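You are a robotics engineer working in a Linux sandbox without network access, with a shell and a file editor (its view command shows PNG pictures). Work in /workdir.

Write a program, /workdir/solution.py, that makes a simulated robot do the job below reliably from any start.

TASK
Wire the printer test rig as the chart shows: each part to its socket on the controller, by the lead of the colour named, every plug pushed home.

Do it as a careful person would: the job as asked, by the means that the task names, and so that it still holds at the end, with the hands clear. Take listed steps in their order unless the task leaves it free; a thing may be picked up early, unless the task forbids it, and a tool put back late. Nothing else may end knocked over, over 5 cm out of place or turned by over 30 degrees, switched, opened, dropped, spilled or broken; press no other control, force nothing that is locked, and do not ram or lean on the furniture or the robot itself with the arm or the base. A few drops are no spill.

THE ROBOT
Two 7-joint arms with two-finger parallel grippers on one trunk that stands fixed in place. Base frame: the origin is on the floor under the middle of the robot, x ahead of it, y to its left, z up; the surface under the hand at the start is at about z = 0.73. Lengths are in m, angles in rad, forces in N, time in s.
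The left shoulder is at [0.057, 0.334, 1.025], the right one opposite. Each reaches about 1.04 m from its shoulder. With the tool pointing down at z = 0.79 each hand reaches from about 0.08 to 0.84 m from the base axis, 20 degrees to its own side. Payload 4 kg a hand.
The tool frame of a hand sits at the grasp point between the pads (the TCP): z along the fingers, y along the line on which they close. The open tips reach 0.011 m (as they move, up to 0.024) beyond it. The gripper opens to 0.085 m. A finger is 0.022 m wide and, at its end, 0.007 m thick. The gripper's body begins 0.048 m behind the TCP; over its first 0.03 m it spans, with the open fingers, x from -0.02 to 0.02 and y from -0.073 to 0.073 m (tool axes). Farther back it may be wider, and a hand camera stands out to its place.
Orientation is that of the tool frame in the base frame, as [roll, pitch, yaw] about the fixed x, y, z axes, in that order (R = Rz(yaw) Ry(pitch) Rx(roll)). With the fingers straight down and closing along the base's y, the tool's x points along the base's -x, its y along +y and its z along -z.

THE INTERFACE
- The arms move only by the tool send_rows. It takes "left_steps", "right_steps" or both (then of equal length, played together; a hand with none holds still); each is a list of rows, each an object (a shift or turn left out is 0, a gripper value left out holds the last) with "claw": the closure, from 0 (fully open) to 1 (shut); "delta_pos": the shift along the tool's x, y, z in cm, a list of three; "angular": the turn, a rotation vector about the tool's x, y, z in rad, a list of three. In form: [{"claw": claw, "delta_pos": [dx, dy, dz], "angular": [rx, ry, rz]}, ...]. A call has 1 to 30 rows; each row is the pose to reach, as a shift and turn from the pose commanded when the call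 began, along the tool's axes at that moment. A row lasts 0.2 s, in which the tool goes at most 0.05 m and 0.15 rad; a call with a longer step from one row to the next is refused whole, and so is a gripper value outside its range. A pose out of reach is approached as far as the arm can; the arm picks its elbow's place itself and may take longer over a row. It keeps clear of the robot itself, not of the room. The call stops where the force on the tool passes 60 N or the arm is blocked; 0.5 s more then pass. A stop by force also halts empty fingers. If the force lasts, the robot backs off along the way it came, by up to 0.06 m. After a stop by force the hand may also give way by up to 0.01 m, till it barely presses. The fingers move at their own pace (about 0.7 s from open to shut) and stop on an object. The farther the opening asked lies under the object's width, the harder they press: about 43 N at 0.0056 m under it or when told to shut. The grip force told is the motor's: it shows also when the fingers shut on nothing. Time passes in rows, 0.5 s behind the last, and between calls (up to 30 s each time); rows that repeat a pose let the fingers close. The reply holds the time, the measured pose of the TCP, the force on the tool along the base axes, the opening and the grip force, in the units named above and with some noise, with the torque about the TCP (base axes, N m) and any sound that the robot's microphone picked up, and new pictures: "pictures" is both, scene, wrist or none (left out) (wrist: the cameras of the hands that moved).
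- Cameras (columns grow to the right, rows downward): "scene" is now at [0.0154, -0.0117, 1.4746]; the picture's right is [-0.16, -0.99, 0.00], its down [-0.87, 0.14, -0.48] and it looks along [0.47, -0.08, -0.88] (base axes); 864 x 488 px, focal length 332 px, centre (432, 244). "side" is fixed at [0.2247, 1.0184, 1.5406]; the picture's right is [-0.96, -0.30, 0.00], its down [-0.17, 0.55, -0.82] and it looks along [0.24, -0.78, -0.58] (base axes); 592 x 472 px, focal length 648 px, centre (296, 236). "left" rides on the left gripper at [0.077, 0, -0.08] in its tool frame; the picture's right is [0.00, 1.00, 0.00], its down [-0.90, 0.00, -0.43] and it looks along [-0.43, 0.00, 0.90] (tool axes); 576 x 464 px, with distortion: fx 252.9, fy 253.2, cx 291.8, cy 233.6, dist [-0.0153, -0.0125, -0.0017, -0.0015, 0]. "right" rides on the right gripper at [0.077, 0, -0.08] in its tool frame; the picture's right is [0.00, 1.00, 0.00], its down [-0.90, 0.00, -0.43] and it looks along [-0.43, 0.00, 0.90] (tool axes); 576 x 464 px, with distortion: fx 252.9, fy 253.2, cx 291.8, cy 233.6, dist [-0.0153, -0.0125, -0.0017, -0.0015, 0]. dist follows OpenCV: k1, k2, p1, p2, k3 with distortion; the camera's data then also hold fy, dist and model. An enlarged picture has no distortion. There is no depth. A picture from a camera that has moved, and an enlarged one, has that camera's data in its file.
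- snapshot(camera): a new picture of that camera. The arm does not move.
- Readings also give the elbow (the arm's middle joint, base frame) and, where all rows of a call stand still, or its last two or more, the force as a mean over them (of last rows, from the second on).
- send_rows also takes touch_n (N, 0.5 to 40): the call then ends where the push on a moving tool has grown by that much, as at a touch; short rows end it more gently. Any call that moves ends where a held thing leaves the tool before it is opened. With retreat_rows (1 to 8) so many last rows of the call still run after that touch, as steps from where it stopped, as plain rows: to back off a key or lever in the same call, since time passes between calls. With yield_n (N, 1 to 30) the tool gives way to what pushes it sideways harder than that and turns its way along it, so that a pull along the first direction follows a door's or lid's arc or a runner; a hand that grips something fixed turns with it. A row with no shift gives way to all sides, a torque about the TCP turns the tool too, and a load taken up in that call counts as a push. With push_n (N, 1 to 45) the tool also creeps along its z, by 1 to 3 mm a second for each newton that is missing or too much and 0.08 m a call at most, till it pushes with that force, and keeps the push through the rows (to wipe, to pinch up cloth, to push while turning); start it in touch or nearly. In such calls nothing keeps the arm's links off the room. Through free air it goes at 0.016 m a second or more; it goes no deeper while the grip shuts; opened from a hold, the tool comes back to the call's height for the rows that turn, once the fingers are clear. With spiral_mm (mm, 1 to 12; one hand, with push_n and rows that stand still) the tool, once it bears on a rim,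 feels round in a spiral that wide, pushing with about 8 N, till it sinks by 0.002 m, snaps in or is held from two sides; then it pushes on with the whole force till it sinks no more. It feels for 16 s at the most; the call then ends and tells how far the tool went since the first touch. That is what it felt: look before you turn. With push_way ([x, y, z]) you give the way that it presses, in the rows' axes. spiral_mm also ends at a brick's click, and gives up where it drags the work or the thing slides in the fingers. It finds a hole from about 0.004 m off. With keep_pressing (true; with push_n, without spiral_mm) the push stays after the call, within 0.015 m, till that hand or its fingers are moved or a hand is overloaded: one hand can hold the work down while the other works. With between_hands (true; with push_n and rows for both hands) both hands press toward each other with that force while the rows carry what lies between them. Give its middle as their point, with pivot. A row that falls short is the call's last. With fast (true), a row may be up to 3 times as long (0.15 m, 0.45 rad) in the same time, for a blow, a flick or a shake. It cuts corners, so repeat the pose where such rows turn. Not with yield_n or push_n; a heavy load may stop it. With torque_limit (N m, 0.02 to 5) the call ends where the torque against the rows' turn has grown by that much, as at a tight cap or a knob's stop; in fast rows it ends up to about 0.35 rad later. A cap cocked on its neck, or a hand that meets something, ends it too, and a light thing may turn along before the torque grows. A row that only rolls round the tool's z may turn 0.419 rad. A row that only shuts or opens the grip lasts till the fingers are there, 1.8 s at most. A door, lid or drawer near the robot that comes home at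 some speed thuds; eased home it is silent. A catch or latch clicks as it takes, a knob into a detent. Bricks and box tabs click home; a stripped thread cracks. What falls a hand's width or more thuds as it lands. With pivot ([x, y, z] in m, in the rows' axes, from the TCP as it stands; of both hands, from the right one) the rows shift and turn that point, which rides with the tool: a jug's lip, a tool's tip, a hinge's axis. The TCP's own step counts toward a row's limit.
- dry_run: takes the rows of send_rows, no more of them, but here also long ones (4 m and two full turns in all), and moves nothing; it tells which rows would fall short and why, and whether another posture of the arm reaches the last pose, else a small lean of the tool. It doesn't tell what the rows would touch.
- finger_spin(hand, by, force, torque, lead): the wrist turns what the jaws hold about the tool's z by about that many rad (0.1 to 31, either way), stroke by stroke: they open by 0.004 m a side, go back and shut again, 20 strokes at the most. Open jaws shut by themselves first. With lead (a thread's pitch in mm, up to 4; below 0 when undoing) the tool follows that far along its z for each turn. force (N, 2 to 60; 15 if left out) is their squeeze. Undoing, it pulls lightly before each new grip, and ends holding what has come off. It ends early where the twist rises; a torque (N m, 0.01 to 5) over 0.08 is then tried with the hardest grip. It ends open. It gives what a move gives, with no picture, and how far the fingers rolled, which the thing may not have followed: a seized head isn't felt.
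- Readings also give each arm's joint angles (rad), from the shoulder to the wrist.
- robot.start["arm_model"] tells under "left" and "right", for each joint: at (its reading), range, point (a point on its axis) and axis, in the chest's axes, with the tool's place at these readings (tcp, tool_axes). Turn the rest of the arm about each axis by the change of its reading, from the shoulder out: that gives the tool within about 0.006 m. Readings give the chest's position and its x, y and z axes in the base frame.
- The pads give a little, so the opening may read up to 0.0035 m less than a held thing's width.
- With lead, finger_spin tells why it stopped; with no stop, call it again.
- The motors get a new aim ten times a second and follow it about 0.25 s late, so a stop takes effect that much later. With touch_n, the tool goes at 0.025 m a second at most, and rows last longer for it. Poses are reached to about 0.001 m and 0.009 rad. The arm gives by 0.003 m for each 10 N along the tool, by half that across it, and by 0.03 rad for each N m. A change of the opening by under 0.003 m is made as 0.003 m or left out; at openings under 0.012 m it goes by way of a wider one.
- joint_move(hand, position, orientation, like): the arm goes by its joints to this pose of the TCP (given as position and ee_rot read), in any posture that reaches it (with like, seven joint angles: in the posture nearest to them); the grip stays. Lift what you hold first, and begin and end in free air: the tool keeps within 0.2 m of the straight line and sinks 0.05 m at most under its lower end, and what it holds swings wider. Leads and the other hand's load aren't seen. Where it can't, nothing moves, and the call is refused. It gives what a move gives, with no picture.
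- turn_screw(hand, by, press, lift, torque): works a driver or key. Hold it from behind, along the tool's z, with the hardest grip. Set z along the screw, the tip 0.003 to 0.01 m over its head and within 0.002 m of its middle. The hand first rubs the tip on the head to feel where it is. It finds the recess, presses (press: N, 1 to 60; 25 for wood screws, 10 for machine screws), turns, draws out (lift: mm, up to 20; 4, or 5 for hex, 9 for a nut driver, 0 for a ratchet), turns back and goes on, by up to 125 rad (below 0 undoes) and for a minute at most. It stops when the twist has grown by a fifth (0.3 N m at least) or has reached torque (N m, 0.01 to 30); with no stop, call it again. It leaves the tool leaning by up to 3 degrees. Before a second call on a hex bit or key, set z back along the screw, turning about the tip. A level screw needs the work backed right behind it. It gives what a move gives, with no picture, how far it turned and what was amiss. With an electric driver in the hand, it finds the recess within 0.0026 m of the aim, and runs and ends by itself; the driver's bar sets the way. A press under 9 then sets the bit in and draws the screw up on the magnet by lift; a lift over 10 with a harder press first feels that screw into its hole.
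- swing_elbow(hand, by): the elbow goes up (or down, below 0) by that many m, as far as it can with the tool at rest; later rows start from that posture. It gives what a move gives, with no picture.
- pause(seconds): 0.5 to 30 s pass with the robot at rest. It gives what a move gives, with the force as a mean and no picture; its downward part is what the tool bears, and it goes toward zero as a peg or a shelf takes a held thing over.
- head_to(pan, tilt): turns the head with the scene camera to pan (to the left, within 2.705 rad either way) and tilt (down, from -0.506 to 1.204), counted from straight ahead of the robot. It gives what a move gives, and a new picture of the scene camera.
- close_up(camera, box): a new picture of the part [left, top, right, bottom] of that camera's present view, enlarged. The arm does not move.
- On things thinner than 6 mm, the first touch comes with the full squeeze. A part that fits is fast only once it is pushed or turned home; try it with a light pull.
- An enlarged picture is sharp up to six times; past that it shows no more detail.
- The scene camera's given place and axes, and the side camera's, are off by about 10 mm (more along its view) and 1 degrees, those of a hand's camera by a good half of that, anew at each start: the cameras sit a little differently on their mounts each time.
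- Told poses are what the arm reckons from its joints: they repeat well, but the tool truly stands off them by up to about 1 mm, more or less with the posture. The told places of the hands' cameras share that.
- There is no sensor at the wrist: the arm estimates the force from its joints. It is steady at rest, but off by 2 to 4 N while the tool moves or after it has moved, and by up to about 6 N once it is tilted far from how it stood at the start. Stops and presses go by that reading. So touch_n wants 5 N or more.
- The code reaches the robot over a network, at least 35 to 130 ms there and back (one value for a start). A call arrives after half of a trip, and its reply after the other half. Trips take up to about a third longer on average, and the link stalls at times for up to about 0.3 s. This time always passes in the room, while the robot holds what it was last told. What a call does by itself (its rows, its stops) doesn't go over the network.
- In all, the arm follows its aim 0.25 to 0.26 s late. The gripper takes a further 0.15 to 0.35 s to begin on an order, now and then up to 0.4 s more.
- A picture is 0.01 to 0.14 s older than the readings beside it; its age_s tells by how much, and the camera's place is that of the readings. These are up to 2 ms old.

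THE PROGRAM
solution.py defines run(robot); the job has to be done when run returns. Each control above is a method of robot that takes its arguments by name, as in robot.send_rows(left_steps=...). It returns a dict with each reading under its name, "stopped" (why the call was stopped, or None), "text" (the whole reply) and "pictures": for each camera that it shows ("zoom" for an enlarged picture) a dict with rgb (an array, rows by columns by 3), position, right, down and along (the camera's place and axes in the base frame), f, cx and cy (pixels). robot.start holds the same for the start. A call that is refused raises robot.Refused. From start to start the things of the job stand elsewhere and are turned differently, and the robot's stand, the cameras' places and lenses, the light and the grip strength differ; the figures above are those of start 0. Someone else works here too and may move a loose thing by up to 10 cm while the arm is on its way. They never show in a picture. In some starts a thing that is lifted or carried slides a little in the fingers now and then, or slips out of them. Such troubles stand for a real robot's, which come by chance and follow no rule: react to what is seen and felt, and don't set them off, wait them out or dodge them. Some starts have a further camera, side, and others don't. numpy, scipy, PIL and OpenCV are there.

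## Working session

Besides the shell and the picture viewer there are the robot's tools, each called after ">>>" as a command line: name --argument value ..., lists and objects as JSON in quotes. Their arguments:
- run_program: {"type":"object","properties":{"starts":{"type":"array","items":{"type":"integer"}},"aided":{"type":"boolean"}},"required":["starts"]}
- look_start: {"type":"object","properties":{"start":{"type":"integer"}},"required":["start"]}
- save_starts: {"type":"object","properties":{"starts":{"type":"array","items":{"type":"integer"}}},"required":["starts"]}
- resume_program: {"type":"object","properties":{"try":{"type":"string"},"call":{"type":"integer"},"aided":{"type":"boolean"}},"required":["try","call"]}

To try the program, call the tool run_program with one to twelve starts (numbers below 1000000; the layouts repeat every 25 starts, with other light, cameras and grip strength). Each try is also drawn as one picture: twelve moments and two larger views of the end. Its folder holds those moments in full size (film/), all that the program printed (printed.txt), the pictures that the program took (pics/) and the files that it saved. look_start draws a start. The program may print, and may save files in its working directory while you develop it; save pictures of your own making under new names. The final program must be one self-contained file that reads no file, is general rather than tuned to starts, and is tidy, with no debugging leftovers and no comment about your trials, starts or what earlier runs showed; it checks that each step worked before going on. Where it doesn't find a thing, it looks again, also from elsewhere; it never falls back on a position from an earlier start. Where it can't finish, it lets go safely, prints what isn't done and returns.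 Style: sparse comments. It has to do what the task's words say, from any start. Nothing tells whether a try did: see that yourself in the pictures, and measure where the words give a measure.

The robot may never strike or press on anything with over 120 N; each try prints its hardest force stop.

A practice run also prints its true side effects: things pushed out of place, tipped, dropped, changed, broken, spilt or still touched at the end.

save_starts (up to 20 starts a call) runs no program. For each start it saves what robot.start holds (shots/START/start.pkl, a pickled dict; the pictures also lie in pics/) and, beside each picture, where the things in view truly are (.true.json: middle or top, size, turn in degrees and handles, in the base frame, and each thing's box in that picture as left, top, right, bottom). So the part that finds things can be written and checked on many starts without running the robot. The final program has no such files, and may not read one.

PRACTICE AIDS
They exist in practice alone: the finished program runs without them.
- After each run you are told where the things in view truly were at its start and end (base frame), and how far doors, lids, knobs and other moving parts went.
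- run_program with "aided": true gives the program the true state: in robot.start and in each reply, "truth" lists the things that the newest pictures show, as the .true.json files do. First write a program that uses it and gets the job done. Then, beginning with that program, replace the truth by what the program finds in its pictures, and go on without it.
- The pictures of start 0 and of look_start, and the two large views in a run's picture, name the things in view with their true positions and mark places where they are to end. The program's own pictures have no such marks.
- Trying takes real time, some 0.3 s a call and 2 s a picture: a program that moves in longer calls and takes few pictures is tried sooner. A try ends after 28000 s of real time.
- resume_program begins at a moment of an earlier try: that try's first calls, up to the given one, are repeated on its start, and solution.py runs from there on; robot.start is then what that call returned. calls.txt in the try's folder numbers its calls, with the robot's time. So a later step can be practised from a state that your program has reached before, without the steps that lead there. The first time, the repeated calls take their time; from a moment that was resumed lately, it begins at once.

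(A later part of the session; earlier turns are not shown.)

View /workdir/tmp/a.png

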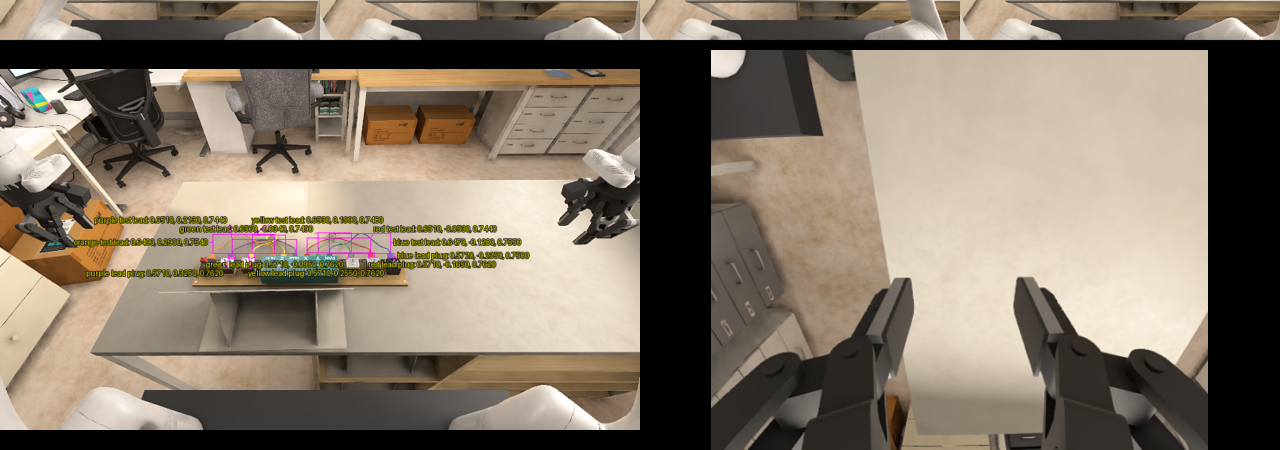

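```bash
cd /workdir; ls; wc -l src/*.py; cat tmp/final.sh; cat tmp/build.sh; cat tmp/lg.sh; ls runs | tail -12
```

```text
pics
runs
shots
solution.py
src
start0
tmp
   38 src/dev.py
  232 src/p1_base.py
   68 src/p2_fit.py
  163 src/p3_rig.py
  322 src/p4_plugs.py
  141 src/p5_bench.py
  388 src/p6_hand.py
  394 src/p7_plan.py
 1746 total
#!/bin/bash
cd /workdir; cat src/p[0-9]*.py | grep -v '# DBG' > "${1:-solution.py}"
#!/bin/bash
# build.sh extra... : library parts + extra + harness -> solution.py ; library alone -> tmp/lib.py
cd /workdir; cat src/p[0-9]*.py > tmp/lib.py; cat tmp/lib.py "$@" src/dev.py > solution.py
#!/bin/bash
# lg.sh run [pattern] [width]
d=$(python3 -c "a,b='$1'.split('_');print(f'/workdir/runs/{int(a):03d}_start{b}')")
grep -E "${2:-: from|press|TROUBLE|tug|Trace|Error|stopped}" $d/out.txt | sed -e 's/; the commanded pose.*//' -e 's/the force on the tool changed by as much as was asked/TOUCH/' | cut -c1-${3:-250}
023_start207
023_start235
023_start261
023_start277
024_start181
024_start300
024_start326
024_start378
024_start430
024_start483
024_start509
024_start535
```

```bash
cd /workdir; cat src/p6_hand.py
```

```text
# ---------------------------------------------------------------- handling plugs

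Grip = namedtuple('Grip', 'arm heading lean reversed')
Hold = namedtuple('Hold', 'grip plug table offset partner')

SPAN = 0.25
CARRY_HEIGHT = 0.062
STAND_OFF = 0.04
LOW_TIPS, HIGH_TIPS = 0.002, 0.0055
LEANS = (0.0, 0.1, -0.1, 0.2, -0.2, 0.3, -0.3, 0.4, -0.45, 0.5, -0.6, -0.8)
SOCKET_LEANS = [lean for lean in LEANS if lean >= -0.3]
TWISTS = (0.0, 0.2, -0.2, 0.38, -0.38, np.pi)
HAND_BULGES = np.array([[-0.045, 0, -0.135], [0.1, 0, -0.08], [0, 0.06, -0.06], [0, -0.06, -0.06]])
ROCKING = (0.05, 0.1, 0.15, 0.1, 0.05, 0.0, -0.05, -0.1, -0.05, 0.0)


def grasp_offset(lean, tips=LOW_TIPS):
    """From the middle of a plug lying flat to the TCP, in axes along the hand's heading."""
    height = tips + FINGER_REACH * np.cos(lean) + 0.011 * abs(np.sin(lean))
    back = 0.002 + (height - 0.009) * np.tan(lean) + 0.03 * np.clip(-lean, 0, 0.3)
    return np.array([-back, 0, height - HALF_BODY[2]])


def span(points, partner):
    """How far apart the cable's ends are with a plug at these points, facing the rig."""
    between = points - partner.position + 0.021 * (direction(partner.heading) - direction(0))
    return np.linalg.norm(between[..., :2], axis=-1)


def is_seated(plug):
    return plug.position[2] > 0.02


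class Handler(Bench):
    """Moves one plug at a time, to a free spot or into its socket. Points and plugs are in the rig frame."""

    def __init__(self, robot):
        super().__init__(robot)
        self.sighted = self.held = None
        self.proud = set()

    def hand_at(self, grip, point, offset, turn=0.0):
        """The hand's pose for a plug at `point`, turned by `turn` since it was gripped."""
        heading = grip.heading + turn
        return Pose(self.rig.world(point) + turned(heading) @ offset, heading, grip.lean)

    def turn_to_rig(self, grip):
        return wrap(self.rig.heading - grip.heading + np.pi * grip.reversed)

    def flight(self, grip, offset, plug, partner, goal):
        """The way to above the goal: high, so that the cable hangs clear, but not so high as to tauten it."""
        poses, turn = [], self.turn_to_rig(grip)
        for share in np.linspace(0, 1, 6):
            point = plug.position + share * (np.asarray(goal) - plug.position)
            point[0] = min(point[0], -0.075) if share else point[0]
            across = span(point, partner)
            height = min(np.sqrt(max(SPAN ** 2 - across ** 2, 0)), 0.18 if is_seated(partner) else min(across, 0.13))
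            points = [[*point[:2], z] for z in np.linspace(max(height, CARRY_HEIGHT), CARRY_HEIGHT, 8)]
            points += [[x, point[1], CARRY_HEIGHT] for x in np.arange(point[0], -STAND_OFF, 0.01) if share]
            choices = [self.hand_at(grip, p, offset, share * turn) for p in points]
            in_reach = (p for p in choices if np.linalg.norm(grip.arm.wrist(p)) < WRIST_REACH - 0.01)
            poses.append(next(in_reach, choices[-1]))
        return poses + [self.hand_at(grip, [min(goal[0], -STAND_OFF), goal[1], CARRY_HEIGHT], offset, turn)]

    def strain(self, grip, points, margin=0.0):
        """How awkward it is, in moves, to have a plug on the table at these points in this grip."""
        arm, pose = grip.arm, self.hand_at(grip, points, grasp_offset(grip.lean))
        poses = pose, withdrawn(pose, 0.085), raised(pose, 0.055)
        stretch = np.max([np.linalg.norm(arm.wrist(p), axis=-1) for p in poses], 0)
        cramp = np.abs(grip.heading - arm.middle_heading(pose))
        cost = 8 * np.maximum(stretch - 0.68, 0) + np.maximum(cramp - 2.7, 0) + 0.05 * stretch
        cost += max(grip.lean, -1.5 * grip.lean) / 3
        return np.where((stretch + margin < WRIST_REACH) & (cramp < 3.3), cost, np.inf)

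    def overhang(self, grip, points):
        """A cost for how far the hand or its camera would then stand out over the rig."""
        pose = self.hand_at(grip, points, grasp_offset(grip.lean))
        bulge = np.max(HAND_BULGES @ hand_axes(*pose[1:]).T @ self.rig.axes[:, 0])
        return 60 * np.maximum(self.rig.local(pose.position)[..., 0] + bulge, 0)

    def grips(self, plug):
        """The ways to take this plug, as (cost, grip)."""
        found = []
        for twist in TWISTS:
            for arm, pose in self.attitudes(plug.position, [plug.heading + twist], LEANS):
                grip = Grip(arm, pose.heading, pose.lean, twist > 1)
                cost = self.strain(grip, plug.position) + self.overhang(grip, plug.position) + min(abs(twist), 0.6)
                found.append((cost, grip))
        return [pair for pair in found if np.isfinite(pair[0])]

    def way_to(self, goal, grip, offset, plug, partner):
        end = self.hand_at(grip, goal + [0.01 * (goal[2] > 0.02), 0, 0], offset, self.turn_to_rig(grip))
        return self.flight(grip, offset, plug, partner, goal) + [end]

    def can_take(self, grip, plug, partner, goal):
        offset = grasp_offset(grip.lean)
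        take = self.hand_at(grip, plug.position, offset)
        there = self.route(grip.arm, withdrawn(take, 0.085))
        return grip.arm.reaches([*there, take, *self.way_to(goal, grip, offset, plug, partner)])

    def can_bring(self, hold, goal):
        return hold.grip.arm.reaches(self.way_to(goal, hold.grip, hold.offset, hold.plug, hold.partner), slack=0.005)

    def sight(self, grip, plug):
        """Hovers over the plug and makes sure that it still lies where it was seen."""
        arm = grip.arm
        hover = withdrawn(self.hand_at(grip, plug.position, grasp_offset(grip.lean)), 0.085)
        arm.go(*self.route(arm, hover), opening=0.085)
        view, near = self.map_around(arm, plug.position, 0.11)
        table = near.table[tuple(near.index(plug.position).astype(int))]
        guesses = [plug] + [p for p in near.plugs[plug.colour] if apart(p, plug) < 0.03]
        fitted = max((fit_plug([view], self.rig, table, guess) for guess in guesses), key=lambda p: p.score)
        if fitted.score < 0.45 or apart(fitted, plug) > 0.035:
            raise Missing(f'the {plug.colour} plug is not where it was seen')
        if abs(wrap(fitted.heading - plug.heading)) > 0.6:
            self.sighted = fitted
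            raise Trouble(f'the {plug.colour} plug points another way')
        return fitted, table, near

    def view_plug(self, arm, point, *also):
        return arm.look(self.rig.world(np.vstack([point + box_corners((-0.032, 0.032), (-0.03, 0.03), [0]), *also])))

    def measure(self, arm, plug, table):
        """Fits the plug under the hand; unless it plainly lies flat, with a second picture from the side."""
        view, above = self.view_plug(arm, plug.position), arm.pose
        plug = fit_plug([view], self.rig, table, plug)
        if plug.score > 0.85 and not plug.pitch:
            return plug
        for shift in sorted((0.06 * arm.axes[:, 1], -0.06 * arm.axes[:, 1]), key=lambda s: s @ self.rig.axes[:, 0]):
            aside = above._replace(position=above.position + shift + 0.03 * UP)
            if self.rig.local(aside.position)[0] < -0.03 and arm.reaches([aside]):
                print(f'  mono {plug.position.round(4)} h {plug.heading:.2f} p {plug.pitch:.2f} r {plug.roll:.2f} score {plug.score:.2f}')  # DBG
                arm.go(raised(above, 0.03), aside)
                guess = plug._replace(position=seen_at(view, self.rig, plug.position, 0.014))
                plug = fit_plug([view, self.view_plug(arm, guess.position)], self.rig, table, guess)
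                arm.go(raised(above, 0.03))
                break
        return plug

    def matched(self, grip, twist, plug):
        """The grip adjusted to how the plug really lies, as far as the arm can follow."""
        square = grip._replace(heading=grip.heading + wrap(self.rig.heading + plug.heading + twist - grip.heading))
        level = square._replace(lean=grip.lean - plug.pitch * np.cos(twist))
        for choice in (level, square):
            take = self.hand_at(choice, plug.position, grasp_offset(choice.lean))
            if grip.arm.reaches([raised(take, 0.04), take]):
                return choice
        return grip

    def pick(self, grip, plug, partner, insist):
        arm, twist = grip.arm, wrap(grip.heading - self.rig.heading - plug.heading)
        plug, table, near = self.sight(grip, plug)
        arm.go(raised(self.hand_at(grip, plug.position, grasp_offset(grip.lean)), 0.04), opening=0.05, touch_n=10)
        plug = self.measure(arm, plug, table)
        to_plugs, to_cables = near.room_beside(plug)
        print(f'  pick {plug.colour} {plug.position.round(4)} h {plug.heading:.2f} p {plug.pitch:.2f} r {plug.roll:.2f} score {plug.score:.2f} room {to_plugs.round(3)} {to_cables.round(3)} {arm.side} lean {grip.lean} twist {twist:.2f}')  # DBG
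        if plug.score < 0.45:
            raise Trouble(f'the {plug.colour} plug was not made out')
        if not insist and (to_plugs.min() < 0.018 or to_cables.min() < 0.005):
            raise Hemmed(f'there is no room beside the {plug.colour} plug')
        grip = self.matched(grip, twist, plug)
        across = plug_axes(self.rig.heading + plug.heading - grip.heading, plug.pitch, plug.roll)[1]
        width = np.ptp(BODY @ across) + 0.002 * abs(twist)
        opening = np.clip(2 * (min(to_plugs.min(), to_cables.min()) - 0.0095), width + 0.007, width + 0.013)
        tips = HIGH_TIPS if to_cables.min() < opening / 2 + 0.008 else LOW_TIPS
        if on_side(plug) and not WIRING[plug.colour][0].round:
            tips = 0.009
        take = self.hand_at(grip, [*plug.position[:2], HALF_BODY[2] + clearance(plug)], grasp_offset(grip.lean, tips))
        arm.go(raised(take, 0.026), opening=opening, touch_n=10)
        arm.grip(opening)
        if arm.move(take, touch_n=6) and arm.position[2] > take.position[2] + 0.003:
            arm.move(raised(take, 0.04))
            raise Hemmed(f'the fingers met something beside the {plug.colour} plug')
        arm.grip(0.0)
        self.sighted = None
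        return self.confirm_hold(grip, plug, partner, table)

    def confirm_hold(self, grip, plug, partner, table):
        """Measures the plug between the shut fingers. The hold's lean and offset are those that make it level."""
        arm, view = grip.arm, self.view_plug(grip.arm, plug.position)
        squared = plug._replace(heading=wrap(arm.heading - self.rig.heading + np.pi * grip.reversed),
                                roll=np.pi / 2 * (arm.opening < 0.016))
        plug = squared._replace(position=plug.position + (clearance(plug) - clearance(squared)) * UP, score=0.0)
        sights = plug_masks([view], self.rig, table, plug)
        if sights:
            plug = refine(sights, self.rig, plug, [0.01, 0.01, 0, 0.1, 0, 0])
        pitch = -plug.pitch if grip.reversed else plug.pitch
        offset = (arm.position - self.rig.world(plug.position)) @ plug_axes(arm.heading, pitch)
        print(f'  grip open {arm.opening} F {arm.force} offset {(offset * 1000).round(1)} score {plug.score:.2f} dh {wrap(plug.heading + self.rig.heading - arm.heading):.3f}')  # DBG
        if not 0.011 < arm.opening < 0.0205 or plug.score < 0.35:
            self.let_go(arm)
            raise Trouble(f'the {plug.colour} plug was not gripped')
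        self.held = Hold(grip._replace(lean=grip.lean + pitch), plug, table, offset, partner)
        return self.held

    def let_go(self, arm):
        self.held = None
        arm.grip(0.028)
        arm.move(raised(arm.pose, 0.05))

    def holding(self, hold, point):
        return self.hand_at(hold.grip, point, hold.offset, self.turn_to_rig(hold.grip))

    def check_hold(self, hold):
        if hold.grip.arm.opening < 0.011:
            self.let_go(hold.grip.arm)
            raise Trouble(f'the {hold.plug.colour} plug slipped out of the fingers')

    def carry(self, hold, goal):
        arm = hold.grip.arm
        reason = arm.move(*self.flight(hold.grip, hold.offset, hold.plug, hold.partner, goal), touch_n=10)
        print('  carried', reason, arm.force, arm.opening)  # DBG
        self.check_hold(hold)
        if reason:
            self.put_back(hold)
            raise Hemmed(f'the {hold.plug.colour} lead was held up on the way')

    def put_back(self, hold):
        arm = hold.grip.arm
        here = self.rig.local(arm.position)
        way = self.flight(hold.grip, hold.offset, hold.plug, hold.partner, here)[:-1]
        ceiling = arm.position[2] + 0.06
        way = [p._replace(position=np.r_[p.position[:2], min(p.position[2], ceiling)]) for p in way[::-1]]
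        arm.move(*way, step=0.02)
        self.set_down(arm, self.hand_at(hold.grip, hold.plug.position, hold.offset))

    def set_down(self, arm, pose):
        arm.move(raised(pose, 0.015), step=0.02)
        arm.move(raised(pose, 0.0007), touch_n=5)
        self.let_go(arm)

    def lay(self, hold, spot):
        print('  lay', spot[:2].round(3))  # DBG
        self.carry(hold, spot)
        self.set_down(hold.grip.arm, self.holding(hold, [*spot[:2], HALF_BODY[2 - on_side(hold.plug)]]))

    def line_up(self, hold, socket):
        """Holds the plug before its socket and measures both in one picture. Returns the hole and the hold as seen."""
        arm, stand = hold.grip.arm, np.array([-STAND_OFF, socket.y, socket.z])
        arm.move(self.holding(hold, stand), step=0.015)
        self.check_hold(hold)
        hole = np.array([0, socket.y, socket.z])
        view = self.view_plug(arm, stand + [0.004, 0, 0], hole + 0.015 * UP)
        seen = find_socket(view, self.rig, socket, 0.006)
        if seen is not None:
            hole = seen_at(view, self.rig, seen, socket.z)
        middle = arm.position - turned(arm.heading) @ hold.offset
        mask = lead_mask(view, hold.table, middle, plug_axes(arm.heading), hold.plug.colour)
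        if mask is not None:
            def place(x):
                axes = plug_axes(arm.heading + x[4], x[3], hold.plug.roll)
                return [part @ axes.T + middle + turned(arm.heading) @ x[:3] for part in (BODY, BOOT)]

            x, share = fit_outline([(view, mask)], place, np.zeros(5), [0.004, 0.002, 0.0002, 0.01, 0.03],
                                   [0.006, 0.004, 0.003, 0.002, 0.002])
            print(f'  line up {socket.name} seen {seen is not None} hole {((hole - [0, socket.y, socket.z]) * 1000).round(1)} slid {(x * 1000).round(1)} share {share:.2f}')  # DBG
            if share > 0.6:
                hold = hold._replace(offset=hold.offset - x[:3])
        return hole, hold

    def press(self, arm, tip, gap, length, rounds=2):
        """Pushes the plug's tip, `gap` before its hole, in by short steps; eases side loads and rocks it if it sticks.

        Returns whether it snapped home, and how deep it went.
        """
        rest, axes, pivot = arm.force, arm.axes, arm.axes.T @ (tip - arm.position)
        nudge = lambda shift, pitch: arm.nudge(self.rig.axes @ shift, self.rig.axes[:, 1] * pitch, pivot)
        eased, aim, tilt, rocks, history, snapped = np.zeros(3), 0.0, 0.0, [], [], False
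        while True:
            moved = (arm.position + arm.axes @ pivot - tip) @ self.rig.axes
            force = (arm.force - rest) @ self.rig.axes
            depth, load = moved[0] - gap, -force[0]
            history.append((depth, load, aim))
            gone, grown, _ = np.subtract(history[-1], history[-3:][0])
            stalled = grown < 1.5 and gone < 0.0015
            stuck = load > 40 or (load > 24 and stalled) or (load > 16 and depth < length - 0.0065)
            if gone > 0.002:
                rocks = []
            if snapped or (load > 13 and depth < 0.002) or (stuck and not rocks and not rounds) or len(history) > 60:
                break
            if stuck and not rocks:
                rocks, rounds = [aim - np.copysign(1, moved[2]) * r for r in ROCKING], rounds - 1
            step = 0.0 if stuck else 0.002
            aim = rocks.pop(0) if rocks else aim
            pitch = Rotation.from_matrix(arm.axes @ axes.T).as_rotvec() @ self.rig.axes[:, 1]
            turn = np.clip(tilt + aim - pitch, aim - 0.07, aim + 0.03) - tilt
            ease = np.clip(eased + 0.0001 * (force - np.clip(force, -2, 2)) * [0, 1, 1], -0.003, 0.003) - eased
            snapped = 'snap' in nudge(ease + [step, 0, 0], turn)['text']
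            eased, tilt = eased + ease, tilt + turn
        print('  press', snapped, ' '.join(f'{d * 1000:.1f}/{f:.0f}' + (f'/{a:.2f}' if a else '') for d, f, a in history[2:]), force.round(0), (moved * 1000).round(1), (eased * 1000).round(1), round(tilt, 3))  # DBG
        for _ in range(4):
            if load > 3:
                nudge([-min(0.0004 * load, 0.012), 0, 0] - 0.5 * eased, aim - tilt)
                eased, tilt, load = 0.5 * eased, aim, (rest - arm.force) @ self.rig.axes[:, 0]
        return snapped, depth

    def insert(self, hold, socket):
        arm, gap, length = hold.grip.arm, 0.002, tip_length(socket)
        self.carry(hold, seat(socket))
        hole, hold = self.line_up(hold, socket)
        for dy, dz in ((0, 0), (0, 3), (0, -3), (2.5, 0), (-2.5, 0), (0, 6), (0, -6)):
            tip = hole + [-gap, dy / 1000, dz / 1000]
            pose = self.holding(hold, tip - [HALF_BODY[0] + length, 0, 0])
            arm.move(pose, step=0.01)
            arm.move(pose)
            self.check_hold(hold)
            snapped, depth = self.press(arm, self.rig.world(tip) + arm.position - pose.position, gap, length)
            if snapped or depth > length - 0.006:
                self.seated.add(socket)
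                self.let_go(arm)
                self.secure(arm, socket, hold.plug.colour, hold.table, snapped)
                return
            back = arm.position - direction(self.rig.heading) * (max(depth, 0) + 0.004)
            arm.move(arm.pose._replace(position=back), step=0.005)
            if depth > 0.002:
                break
        arm.move(self.holding(hold, [-STAND_OFF, socket.y, CARRY_HEIGHT]), step=0.02)
        self.put_back(hold)
        raise Trouble(f'the {hold.plug.colour} plug did not go into the {socket.name} socket')

    def secure(self, arm, socket, colour, table, snapped=True):
        """Checks from above that the plug is home; if it stands out, takes it again and pushes."""
        for lean in (0.3, 0.5, 0.1, None):
            gap = gap_at(self.view_plug(arm, seat(socket)), self.rig, table, socket, colour)
            if gap is None:
                self.seated.discard(socket)
                raise Trouble(f'the {colour} plug is not in the {socket.name} socket')
            if gap < (0.0024 if snapped or lean is None else 0.0015):
                self.proud.discard(socket)
                return
            self.proud.add(socket)
            if lean is None:
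                break
            middle = seat(socket) - [gap, 0, 0]
            turn = wrap(self.rig.heading - arm.heading)
            takes = [self.hand_at(Grip(arm, arm.heading, v, False), middle, grasp_offset(v), turn)
                     for v in sorted(SOCKET_LEANS, key=lambda v: abs(v - lean))]
            take = next((pose for pose in takes if arm.reaches([raised(pose, 0.04), pose])), None)
            if take is not None:
                arm.go(raised(take, 0.04), opening=0.028)
                if not arm.move(take, touch_n=8):
                    arm.grip(0.0)
                    tip = middle + [HALF_BODY[0] + tip_length(socket), 0, 0]
                    snapped |= self.press(arm, self.rig.world(tip), -tip[0], tip_length(socket), int(lean != 0.3))[0]
                self.let_go(arm)
        raise Trouble(f'the {colour} plug in the {socket.name} socket is not home')

    def roll_flat(self, hold, spot, way):
        """Tips a plug that is held on its side past its balance, and lets it fall flat. False if out of reach."""
        arm, middle = hold.grip.arm, np.array([*spot[:2], 0.0125])
        upright = self.holding(hold, middle)
        tilt = Rotation.from_rotvec(0.8 * way * direction(upright.heading))
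        centre = self.rig.world(middle)
        tilted = upright._replace(position=centre + tilt.apply(upright.position - centre), roll=0.8 * way)
        there = self.flight(hold.grip, hold.offset, hold.plug, hold.partner, spot)
        if not arm.reaches([*there, raised(tilted, 0.04), tilted, withdrawn(tilted, 0.04)]):
            return False
        self.carry(hold, spot)
        arm.go(raised(tilted, 0.04), raised(tilted, 0.015), step=0.02)
        arm.move(tilted, touch_n=5)
        arm.grip(0.02)
        self.held = None
        arm.move(withdrawn(arm.pose, 0.04), raised(withdrawn(arm.pose, 0.04), 0.04), step=0.01)
        return True

    def tug(self, point, heading, drag):
        """Pinches the cable that runs through a point along a heading, and drags it. False if out of reach."""
        for arm, tips in self.attitudes([*point[:2], 0.001], (heading, heading + np.pi), LEANS):
            low = raised(withdrawn(tips, FINGER_REACH), 0.011 * abs(np.sin(tips.lean)))
            end = low._replace(position=low.position + self.rig.axes @ drag + 0.004 * UP)
            if self.approach(arm, raised(low, 0.06), low, end, raised(end, 0.05)):
                break
        else:
            return False
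        arm.go(raised(low, 0.035), opening=0.024, touch_n=10)
        arm.grip(0.024)
        arm.move(low, touch_n=5)
        arm.grip(0.0)
        held = 0.001 < arm.opening < 0.02
        print('  tug', point.round(3), round(heading, 2), drag.round(3), arm.opening, (arm.position - low.position).round(4))  # DBG
        if held:
            arm.move(raised(low, 0.004), end, touch_n=7)
        self.let_go(arm)
        if not held:
            raise Trouble('a cable was not gripped')
        return True
```

```bash
cd /workdir; cat src/p7_plan.py
```

```text
# ---------------------------------------------------------------- the job

SPOTS = grid(np.arange(-0.25, -0.069, 0.02), np.arange(-0.45, 0.451, 0.015), [HALF_BODY[2]]).reshape(-1, 3)
BEND = 0.056
MOST_STEPS, MOST_SETBACKS = 80, 24

Move = namedtuple('Move', 'cost plug grip goal socket')


def under_arc(colour, points):
    """How deep points lie inside the bow that this lead will make when it is plugged in; 0 outside."""
    left, right = (s.y for s in WIRING[colour])
    half, sag = (left - right) / 2, 0.48 * np.sqrt(CABLE ** 2 - (left - right) ** 2)
    across = np.abs(points[..., 1] - (left + right) / 2) / (half + 0.035)
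    back = np.maximum(-points[..., 0] - 0.034, 0) / (sag + 0.035)
    return np.maximum(1 - (across ** 3 + back ** 3) ** (1 / 3), 0)


class Plan:
    """The cheapest moves, of one plug at a time, that bring a lead to where the cost `final(plan)` is low.

    The places are the lead's left and right plug as they lie, its two sockets, and the spots on the table.
    A table of costs has a row for each place of one plug and a column for each of the other. Costs count in moves.
    """

    def __init__(self, job, colour, final):
        self.job, self.colour, self.ends = job, colour, job.ends(colour)
        self.sockets = dict(enumerate(WIRING[colour], 2))
        self.places = np.vstack([[p.position for p in self.ends], [seat(s) for s in WIRING[colour]], SPOTS])
        self.seated = np.isin(np.arange(len(self.places)), list(self.sockets))
        self.at = [next((n for n, s in self.sockets.items() if np.array_equal(seat(s), p.position)), end)
                   for end, p in enumerate(self.ends)]
        self.grips = [job.grips(p) if self.at[end] == end else [] for end, p in enumerate(self.ends)]

        facing = [direction(p.heading) for p in self.ends] + [direction(0)] * (len(self.places) - 2)
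        roots = self.places - 0.021 * np.array(facing)
        x, y = roots[:, :1], roots[:, 1:2]
        self.length = np.hypot(x - x.T, np.abs(y - y.T) - BEND) + BEND
        sag = 0.48 * np.sqrt(np.maximum(CABLE ** 2 - self.length ** 2, 0))
        self.footprint = (((x + x.T) / 2 - sag - 0.025, np.maximum(x, x.T) + 0.025),
                          (np.minimum(y, y.T) - 0.01, np.maximum(y, y.T) + 0.01))

        disturbance = self.disturbance()
        self.steps = [(disturbance + self.pairing(side * (y - y.T))).astype(np.float32) for side in (1, -1)]
        self.to_go = final(self).astype(np.float32)
        self.idle = self.to_go[tuple(self.at)]
        self.look_ahead()

    def disturbance(self):
        """The cost of putting a plug or its cable among other leads, and of dragging its partner into them."""
        job, table = self.job, self.job.map
        entry = np.r_[np.inf, np.inf, 0, 0, job.crowding(self.colour)][:, None]
        covered = table.count([c for c in job.loose if c != self.colour], *self.footprint) / 900
        snug = np.clip((0.07 - table.read(table.room(self.colour), self.places)) / 0.03, 0, 1) * ~self.seated
        return entry + ~self.seated[:, None] * covered + 12 * snug * np.maximum(self.length - 0.19, 0)

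    def pairing(self, aside):
        """The cost, for the cable's length and spring, of bringing a plug so far out to its own side of its partner."""
        length, springy = self.length, np.abs(aside) < 0.08
        beside_loose = np.where((length < SPAN) & (aside > 0.054), 0, np.inf)
        beside_seated = np.where((length < SPAN) & ~springy, 4 + 5 * np.maximum(length - 0.17, 0), np.inf)
        beside_seated += (aside < 0) * (1 if WIRING[self.colour][0].round else 4)
        first_in = np.where((length < SPAN + 0.04) & (aside > 0.02), 0.3 * springy, np.inf)
        first_in += 5 * np.maximum(length - SPAN, 0)
        last_in = np.where(aside == 0, np.inf, 0.2 * (aside < 0))
        into_socket = np.where(self.seated, last_in, first_in)
        return np.where(self.seated[:, None], into_socket, np.where(self.seated, beside_seated, beside_loose))

    def covers(self, plug):
        (x0, x1), (y0, y1), (x, y, _) = *self.footprint, plug.position
        return (x0 < x) & (x < x1) & (y0 - 0.012 < y) & (y < y1 + 0.012)

    def strain(self, grip, margin=0.0):
        """The cost of each place for a plug that is brought there in this grip."""
        job, facing = self.job, grip._replace(heading=grip.heading + self.job.turn_to_rig(grip))
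        cost = job.strain(facing, np.where(self.seated[:, None], self.places * [0.2, 1, 0.2], self.places), margin)
        cost += np.where(self.seated, 0, job.overhang(facing, self.places))
        if grip.reversed or grip.lean < min(SOCKET_LEANS) - 0.03:
            cost[self.seated] = np.inf
        return cost

    def look_ahead(self):
        puts, takes = [], []
        for arm, pose in self.job.attitudes(np.array([-0.1, 0, 0]), [0.0], LEANS):
            grip = Grip(arm, pose.heading, pose.lean, False)
            puts.append(self.strain(grip).astype(np.float32))
            takes.append(np.where(self.seated, np.inf, self.strain(grip, 0.018)).astype(np.float32))
            alike = lambda other: (other.arm, other.lean, other.reversed) == (arm, pose.lean, False)
            takes[-1][:2] = [min([1.5] + [cost for cost, g in grips if alike(g)]) for grips in self.grips]
        for _ in range(8):
            for step, to_go in zip(self.steps, (self.to_go, self.to_go.T)):
                after = step + to_go
                for put, take in zip(puts, takes):
                    np.minimum(to_go, 1 + take[:, None] + np.min(put[:, None] + after, 0), out=to_go)

    def options(self, end, grip, cost=0.0, count=1):
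        """The best moves of one plug in a given grip, to places that lie well apart."""
        to_go = self.to_go.T if end else self.to_go
        total = 1 + cost + self.strain(grip) + (self.steps[end] + to_go)[:, self.at[1 - end]]
        while count and np.isfinite(total.min()):
            n, count = int(total.argmin()), count - 1
            yield Move(total[n], self.ends[end], grip, self.places[n], self.sockets.get(n))
            total[np.linalg.norm(self.places - self.places[n], axis=1) < 0.03] = np.inf

    def moves(self):
        moves = [move for end, grips in enumerate(self.grips)
                 for cost, grip in grips for move in self.options(end, grip, cost, 2)]
        hindrance = [0.8 * self.job.is_hemmed(p) + 0.8 * self.job.tries(p) for p in self.ends]
        rank = lambda m: m.cost + hindrance[m.plug is self.ends[1]] + 0.3 * self.job.tries(m.plug, m.grip)
        return sorted((m for m in moves if m.cost < self.idle), key=rank)


class Job(Handler):
    def __init__(self, robot):
        super().__init__(robot)
        self.map, self.loose, self.order, self.current = None, {}, (), None
        self.attempt, self.failed = None, []
        self.hemmed, self.missing, self.laid, self.tugged = [], [], [], []

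    def free_sockets(self, colour):
        return [s for s in WIRING[colour] if s not in self.seated]

    def ends(self, colour):
        """The lead's plugs, from its left to its right."""
        plugs = self.loose[colour] + [Plug(colour, seat(s)) for s in WIRING[colour] if s in self.seated]
        facing = sum(direction(p.heading) for p in plugs) if len(self.loose[colour]) == 2 else 0
        return sorted(plugs, key=lambda p: -p.position @ np.cross(UP, facing + direction(0)))

    def loose_plugs(self, colour):
        """The lead's plugs on the map, as far as the hand cameras have not told otherwise."""
        plugs = [p for p in self.map.plugs[colour] if not any(same(p, m) for m in self.missing)]
        return [p._replace(heading=self.sighted.heading) if self.sighted and same(p, self.sighted) else p
                for p in plugs[:len(self.free_sockets(colour))]]

    def pinned_by(self, plug):
        """The plugged-in leads under whose cable this plug is caught."""
        return [c for c in WIRING if c != plug.colour and not self.free_sockets(c)
                and self.map.inside(c, plug.position) > -0.012 and self.map.lies_on(c, plug.colour)]

    def is_hemmed(self, plug):
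        crowded = self.map.room_beside(plug)[0].min() < 0.021
        return crowded or any(same(plug, p) for p in self.hemmed) or bool(self.pinned_by(plug))

    def tries(self, plug, grip=None):
        """How many moves of this plug have failed, in this grip or in any."""
        alike = lambda other: grip is None or (other.arm is grip.arm and other.lean == grip.lean)
        return sum(same(plug, move.plug) and alike(move.grip) for move in self.failed)

    def pulls_back(self, colour, line, pinned=()):
        """Ways to draw the start of this line of cable points away from the rig, as (point, heading, drag)."""
        room = self.map.room(colour)
        for n in range(3, min(len(line) - 2, 17)):
            point, along = line[n], (line[n + 2] - line[n - 2]) / np.linalg.norm(line[n + 2] - line[n - 2])
            if along[0] > 0.3:
                break
            outside = all(self.map.inside(c, point) < -0.015 for c in pinned)
            if outside and point[0] < -0.06 and self.map.read(room, point) > 0.022:
                way = along - [0.7, 0, 0]
                drag = way / np.linalg.norm(way) * (min(0.008 * n + 0.04, 0.11) if pinned else 0.05)
                yield from ((point, np.arctan2(along[1], along[0]), drag * share) for share in (1, 0.6))

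    def pulls_ahead(self, plug):
        """The way to draw a plug forward by its tip, if there is room for that."""
        track = plug.position + np.array([[0.025], [0.045], [0.065]]) * direction(plug.heading)
        if track[:, 0].max() < -0.06 and self.map.read(self.map.room(plug.colour), track).min() > 0.021:
            yield track[0], plug.heading, track[2] - track[0]

    def tug_once(self, pulls):
        for point, heading, drag in pulls:
            if all(np.linalg.norm(point - earlier) > 0.012 for earlier in self.tugged):
                self.tugged.append(point)
                if self.tug(point, heading, drag):
                    return True
                self.tugged.pop()
        return False

    def loosen(self, plug):
        """Drags a plug clear of what hems it in, or else the plug beside it. False if there is no place to pinch."""
        beside = [p for plugs in self.loose.values() for p in plugs if 0 < apart(p, plug) < 0.05]
        return any(self.tug_once(self.pulls_back(p.colour, self.map.trace(p), self.pinned_by(p)))
                   or self.tug_once(self.pulls_ahead(p)) for p in [plug] + beside)

    def crowding(self, colour):
        """A cost for each spot, for what lies on or near it and for having been tried for this lead before."""
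        table = self.map
        cables = table.foreign(colour) | ~table.seen
        bows = table.beneath(c for c in WIRING if c != colour and len(self.free_sockets(c)) < 2)
        plugs = table.bodies(p for c, plugs in self.loose.items() if c != colour for p in plugs)
        cost = sum(0.3 * (np.linalg.norm(SPOTS - spot, axis=1) < 0.025) for c, spot in self.laid if c == colour)
        zones = ((cables, 24, 28, 24, 2), (cables, 60, 36, 34, 0.15), (bows, 28, 28, 24, 8),
                 (bows, 50, 38, 36, 0.5), (plugs, 40, 36, 32, 4), (plugs, 90, 45, 46, 0.2))
        for cells, back, ahead, side, price in zones:
            hit = cv2.dilate(cells.astype(np.float32), np.ones((back + ahead + 1, 2 * side + 1)), anchor=(side, back))
            cost = cost + price * table.read(hit, SPOTS)
        return cost

    def follow(self, plan):
        """Makes the plan's first move, or frees the plug for it. Returns False if there is none."""
        partner = lambda plug: plan.ends[plug is plan.ends[0]]
        move = next((m for m in plan.moves()[:25] if self.can_take(m.grip, m.plug, partner(m.plug), m.goal)), None)
        if move is None:
            return False
        self.attempt, plug = move, move.plug
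        print(f'{plug.colour}: from {plug.position[:2].round(3)} to {move.socket.name if move.socket else move.goal[:2].round(3)} cost {move.cost:.2f} call {self.robot.n} order {"".join(c[0] for c in self.order)}')  # DBG
        hemmed, tries = self.is_hemmed(plug), self.tries(plug)
        if (tries % 2 == 0 if hemmed else tries % 3 == 2) and self.loosen(plug):
            self.failed.append(move)
        else:
            hold = self.pick(move.grip, plug, partner(plug), insist=hemmed)
            self.deliver(hold, plan.options(plug is plan.ends[1], hold.grip, count=8))
            self.failed = [m for m in self.failed if not same(m.plug, plug)]
            self.hemmed = [p for p in self.hemmed if not same(p, plug)]
        self.missing = []
        return True

    def deliver(self, hold, moves):
        """Makes the first of these moves that suits the way in which the plug has come to be held."""
        colour = hold.plug.colour
        for move in moves:
            if on_side(hold.plug) and not WIRING[colour][0].round:
                ways = (1, -1) if len(self.laid) % 2 else (-1, 1)
                if move.socket or not any(self.roll_flat(hold, move.goal, way) for way in ways):
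                    continue
            elif not self.can_bring(hold, move.goal):
                continue
            elif move.socket:
                return self.insert(hold, move.socket)
            else:
                self.lay(hold, move.goal)
            return self.laid.append((colour, move.goal))
        self.let_go(hold.grip.arm)
        raise Trouble(f'no place was in reach for the {colour} plug')

    def choose_order(self):
        """The order of the leads in which the fewest plugs are covered, or passed over, by an earlier lead."""
        covered, clash = {}, {}
        for first, then in itertools.permutations(self.loose, 2):
            covered[first, then] = np.array([under_arc(first, p.position) > 0.05 for p in self.loose[then]], bool)
            ys = [p.position[1] for p in self.loose[first]] + [s.y for s in WIRING[first]]
            passed = sum(min(ys) < p.position[1] < max(ys) for p in self.loose[then])
            tangled = self.map.traps(then, first) or (covered[first, then].any() and self.map.traps(first, then))
            clash[first, then] = passed * (0.5 if np.ptp(ys) > 2 * SPAN else 0.1) + 2 * tangled

        def cost(order):
            parked = sum(np.any([covered[c, then] for c in order[:n]], 0).sum() for n, then in enumerate(order))
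            begun = sum(n * (c == self.current or len(self.free_sockets(c)) == 1) for n, c in enumerate(order))
            return parked + sum(clash[pair] for pair in itertools.combinations(order, 2)) + 100 * begun

        return min(itertools.permutations(self.loose), key=cost)

    def shunt(self, colour):
        """Moves a lead off those that it lies on, and away from where those due before it will lie."""
        if len(self.loose[colour]) < 2 or sum(c == colour for c, _ in self.laid) > 5:
            return False
        beneath = [self.map.cells[self.map.leads[c]][:, 1]
                   for c in self.loose if c != colour and self.map.traps(colour, c)]
        earlier = self.order[:self.order.index(colour)]

        def final(plan):
            places, cost = plan.places, np.where(plan.seated, np.inf, 0)
            for n, other in enumerate(earlier):
                depth = under_arc(other, places)
                looped = self.map.inside(other, places) > -0.005
                cost += (1.2 if n else 6) * (depth > 0.05) + 0.3 * (depth > 0) + 2 * looped
            left, right = (cost + np.linalg.norm(places - p.position, axis=1) for p in plan.ends)
            total = left[:, None] + right + sum(2 * plan.covers(p) for other in earlier for p in self.loose[other])
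            for ys in beneath:
                short = [4.0 * (side * places[:, 1] < np.max(side * ys) + 0.015) for side in (1, -1)]
                total += np.minimum(*(s[:, None] + s for s in short))
            return total

        return self.follow(Plan(self, colour, final))

    def make_room(self, colour):
        """Moves one plug of a lead that lies on this one, or where this one will lie."""
        covered = [c for c in self.order[1:] if any(under_arc(colour, p.position) > 0.05 for p in self.loose[c])
                   and not self.map.traps(colour, c)]
        upper = [c for c in self.order[1:] if any(c != low and self.map.traps(c, low) for low in [colour] + covered)]
        return any(self.shunt(c) for c in upper + covered)

    def advance(self, colour):
        self.current = colour
        return self.follow(Plan(self, colour, lambda plan: np.where(np.outer(plan.seated, plan.seated), 0, np.inf)))

    def hover_at(self, socket):
        """Brings a hand over a socket. Returns its arm, and the table's colour as its camera shows it."""
        arm = self.hover(seat(socket) + [-0.01, 0, 0.02], SOCKET_LEANS, 0.055)
        return arm, self.map_around(arm, np.array([-0.06, socket.y, 0]), 0.06)[1].usual

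    def search(self, colour):
        """Looks for a missing plug with the hand cameras, and failing that draws it out by its cable.

        Returns whether both plugs are known with nothing moved.
        """
        for socket in self.free_sockets(colour):
            arm, table = self.hover_at(socket)
            if gap_at(self.view_plug(arm, seat(socket)), self.rig, table, socket, colour) is not None:
                self.seated.add(socket)
                self.secure(arm, socket, colour, table)
                return False
        lines = [self.map.trace(plug) for plug in self.ends(colour)]
        places = [line[-1] for line in lines] + [np.array([-0.08, y, HALF_BODY[2]]) for y in (0.3, 0.1, -0.1, -0.3)]
        for n, place in enumerate(places):
            arm = self.hover([min(place[0], -0.06), place[1], 0.03], LEANS, 0.12)
            for plug in self.map_around(arm, place, 0.13)[1].plugs[colour]:
                if not any(same(plug, p) for p in self.loose[colour]):
                    self.loose[colour] = [*self.loose[colour], plug][:len(self.free_sockets(colour))]
            self.park(arm)
            if len(self.ends(colour)) == 2:
                return True
            if n < len(lines) and self.tug_once(self.pulls_back(colour, lines[n][::-1])):
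                return False
        self.missing = []
        raise Trouble(f'a {colour} plug was not found')

    def inspect(self, colours):
        """Looks at each plug that these leads have in a socket, and pushes it home if it is not."""
        plugged = [(s, c) for c in colours for s in WIRING[c] if s in self.seated]
        for socket, colour in sorted(plugged, key=lambda pair: pair[0].y):
            arm, table = self.hover_at(socket)
            self.secure(arm, socket, colour, table)

    def step(self):
        self.map = self.overview()
        for colour in WIRING:
            if sum(p.score > 0.6 for p in self.map.plugs[colour]) > len(self.free_sockets(colour)):
                self.inspect([colour])
        self.loose = {c: self.loose_plugs(c) for c in WIRING if self.free_sockets(c)}
        print('ends', {c: [(*p.position[:2].round(3).tolist(), round(float(p.heading), 1)) for p in e] for c, e in self.loose.items()})  # DBG
        self.order = self.choose_order()
        colour = self.order[0]
        if len(self.ends(colour)) < 2 and not self.search(colour):
            return
        if not (self.make_room(colour) or self.advance(colour)):
            raise Trouble(f'no move was found for the {colour} lead')

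    def note(self, trouble):
        if self.attempt is None:
            return
        plug = self.attempt.plug
        if isinstance(trouble, Hemmed) and not self.is_hemmed(plug):
            self.hemmed.append(plug)
        else:
            self.failed.append(self.attempt)
        if isinstance(trouble, Missing):
            self.missing.append(plug)

    def clear_hands(self):
        """Sets down what is held and parks the arms."""
        try:
            if self.held:
                self.put_back(self.held)
            for arm in self.arms:
                self.park(arm)
        except (Trouble, self.robot.Refused) as trouble:
            print(f'The hands could not be cleared: {trouble}')

    def wire(self):
        setbacks = 0
        for _ in range(MOST_STEPS):
            self.attempt = None
            try:
                if self.scene_mount is None:
                    self.survey(self.find_rig())
                elif len(self.seated) < len(SOCKETS):
                    self.step()
                else:
                    self.inspect(WIRING)
                    break
            except Exception as trouble:
                print(f'Setback: {trouble}')
                print('TROUBLE', trouble, 'call', self.robot.n, '' if isinstance(trouble, Trouble) else _tb.format_exc())  # DBG
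                self.note(trouble)
                self.clear_hands()
                setbacks += 1
                if setbacks == MOST_SETBACKS:
                    break
        self.clear_hands()
        self.overview()  # DBG
        self.report()
        print('seated', len(self.seated), 'proud', len(self.proud), 'setbacks', setbacks, 'steps', _)  # DBG

    def report(self):
        undone = [(c, s) for c, pair in WIRING.items() for s in pair if s not in self.seated - self.proud]
        for colour, socket in undone:
            print(f'Not done: the {colour} lead is not {"home " * (socket in self.seated)}in the {socket.name} socket.')
        if not undone:
            print('All six leads are wired and every plug is home.')


def run(robot):
    Job(robot).wire()
```

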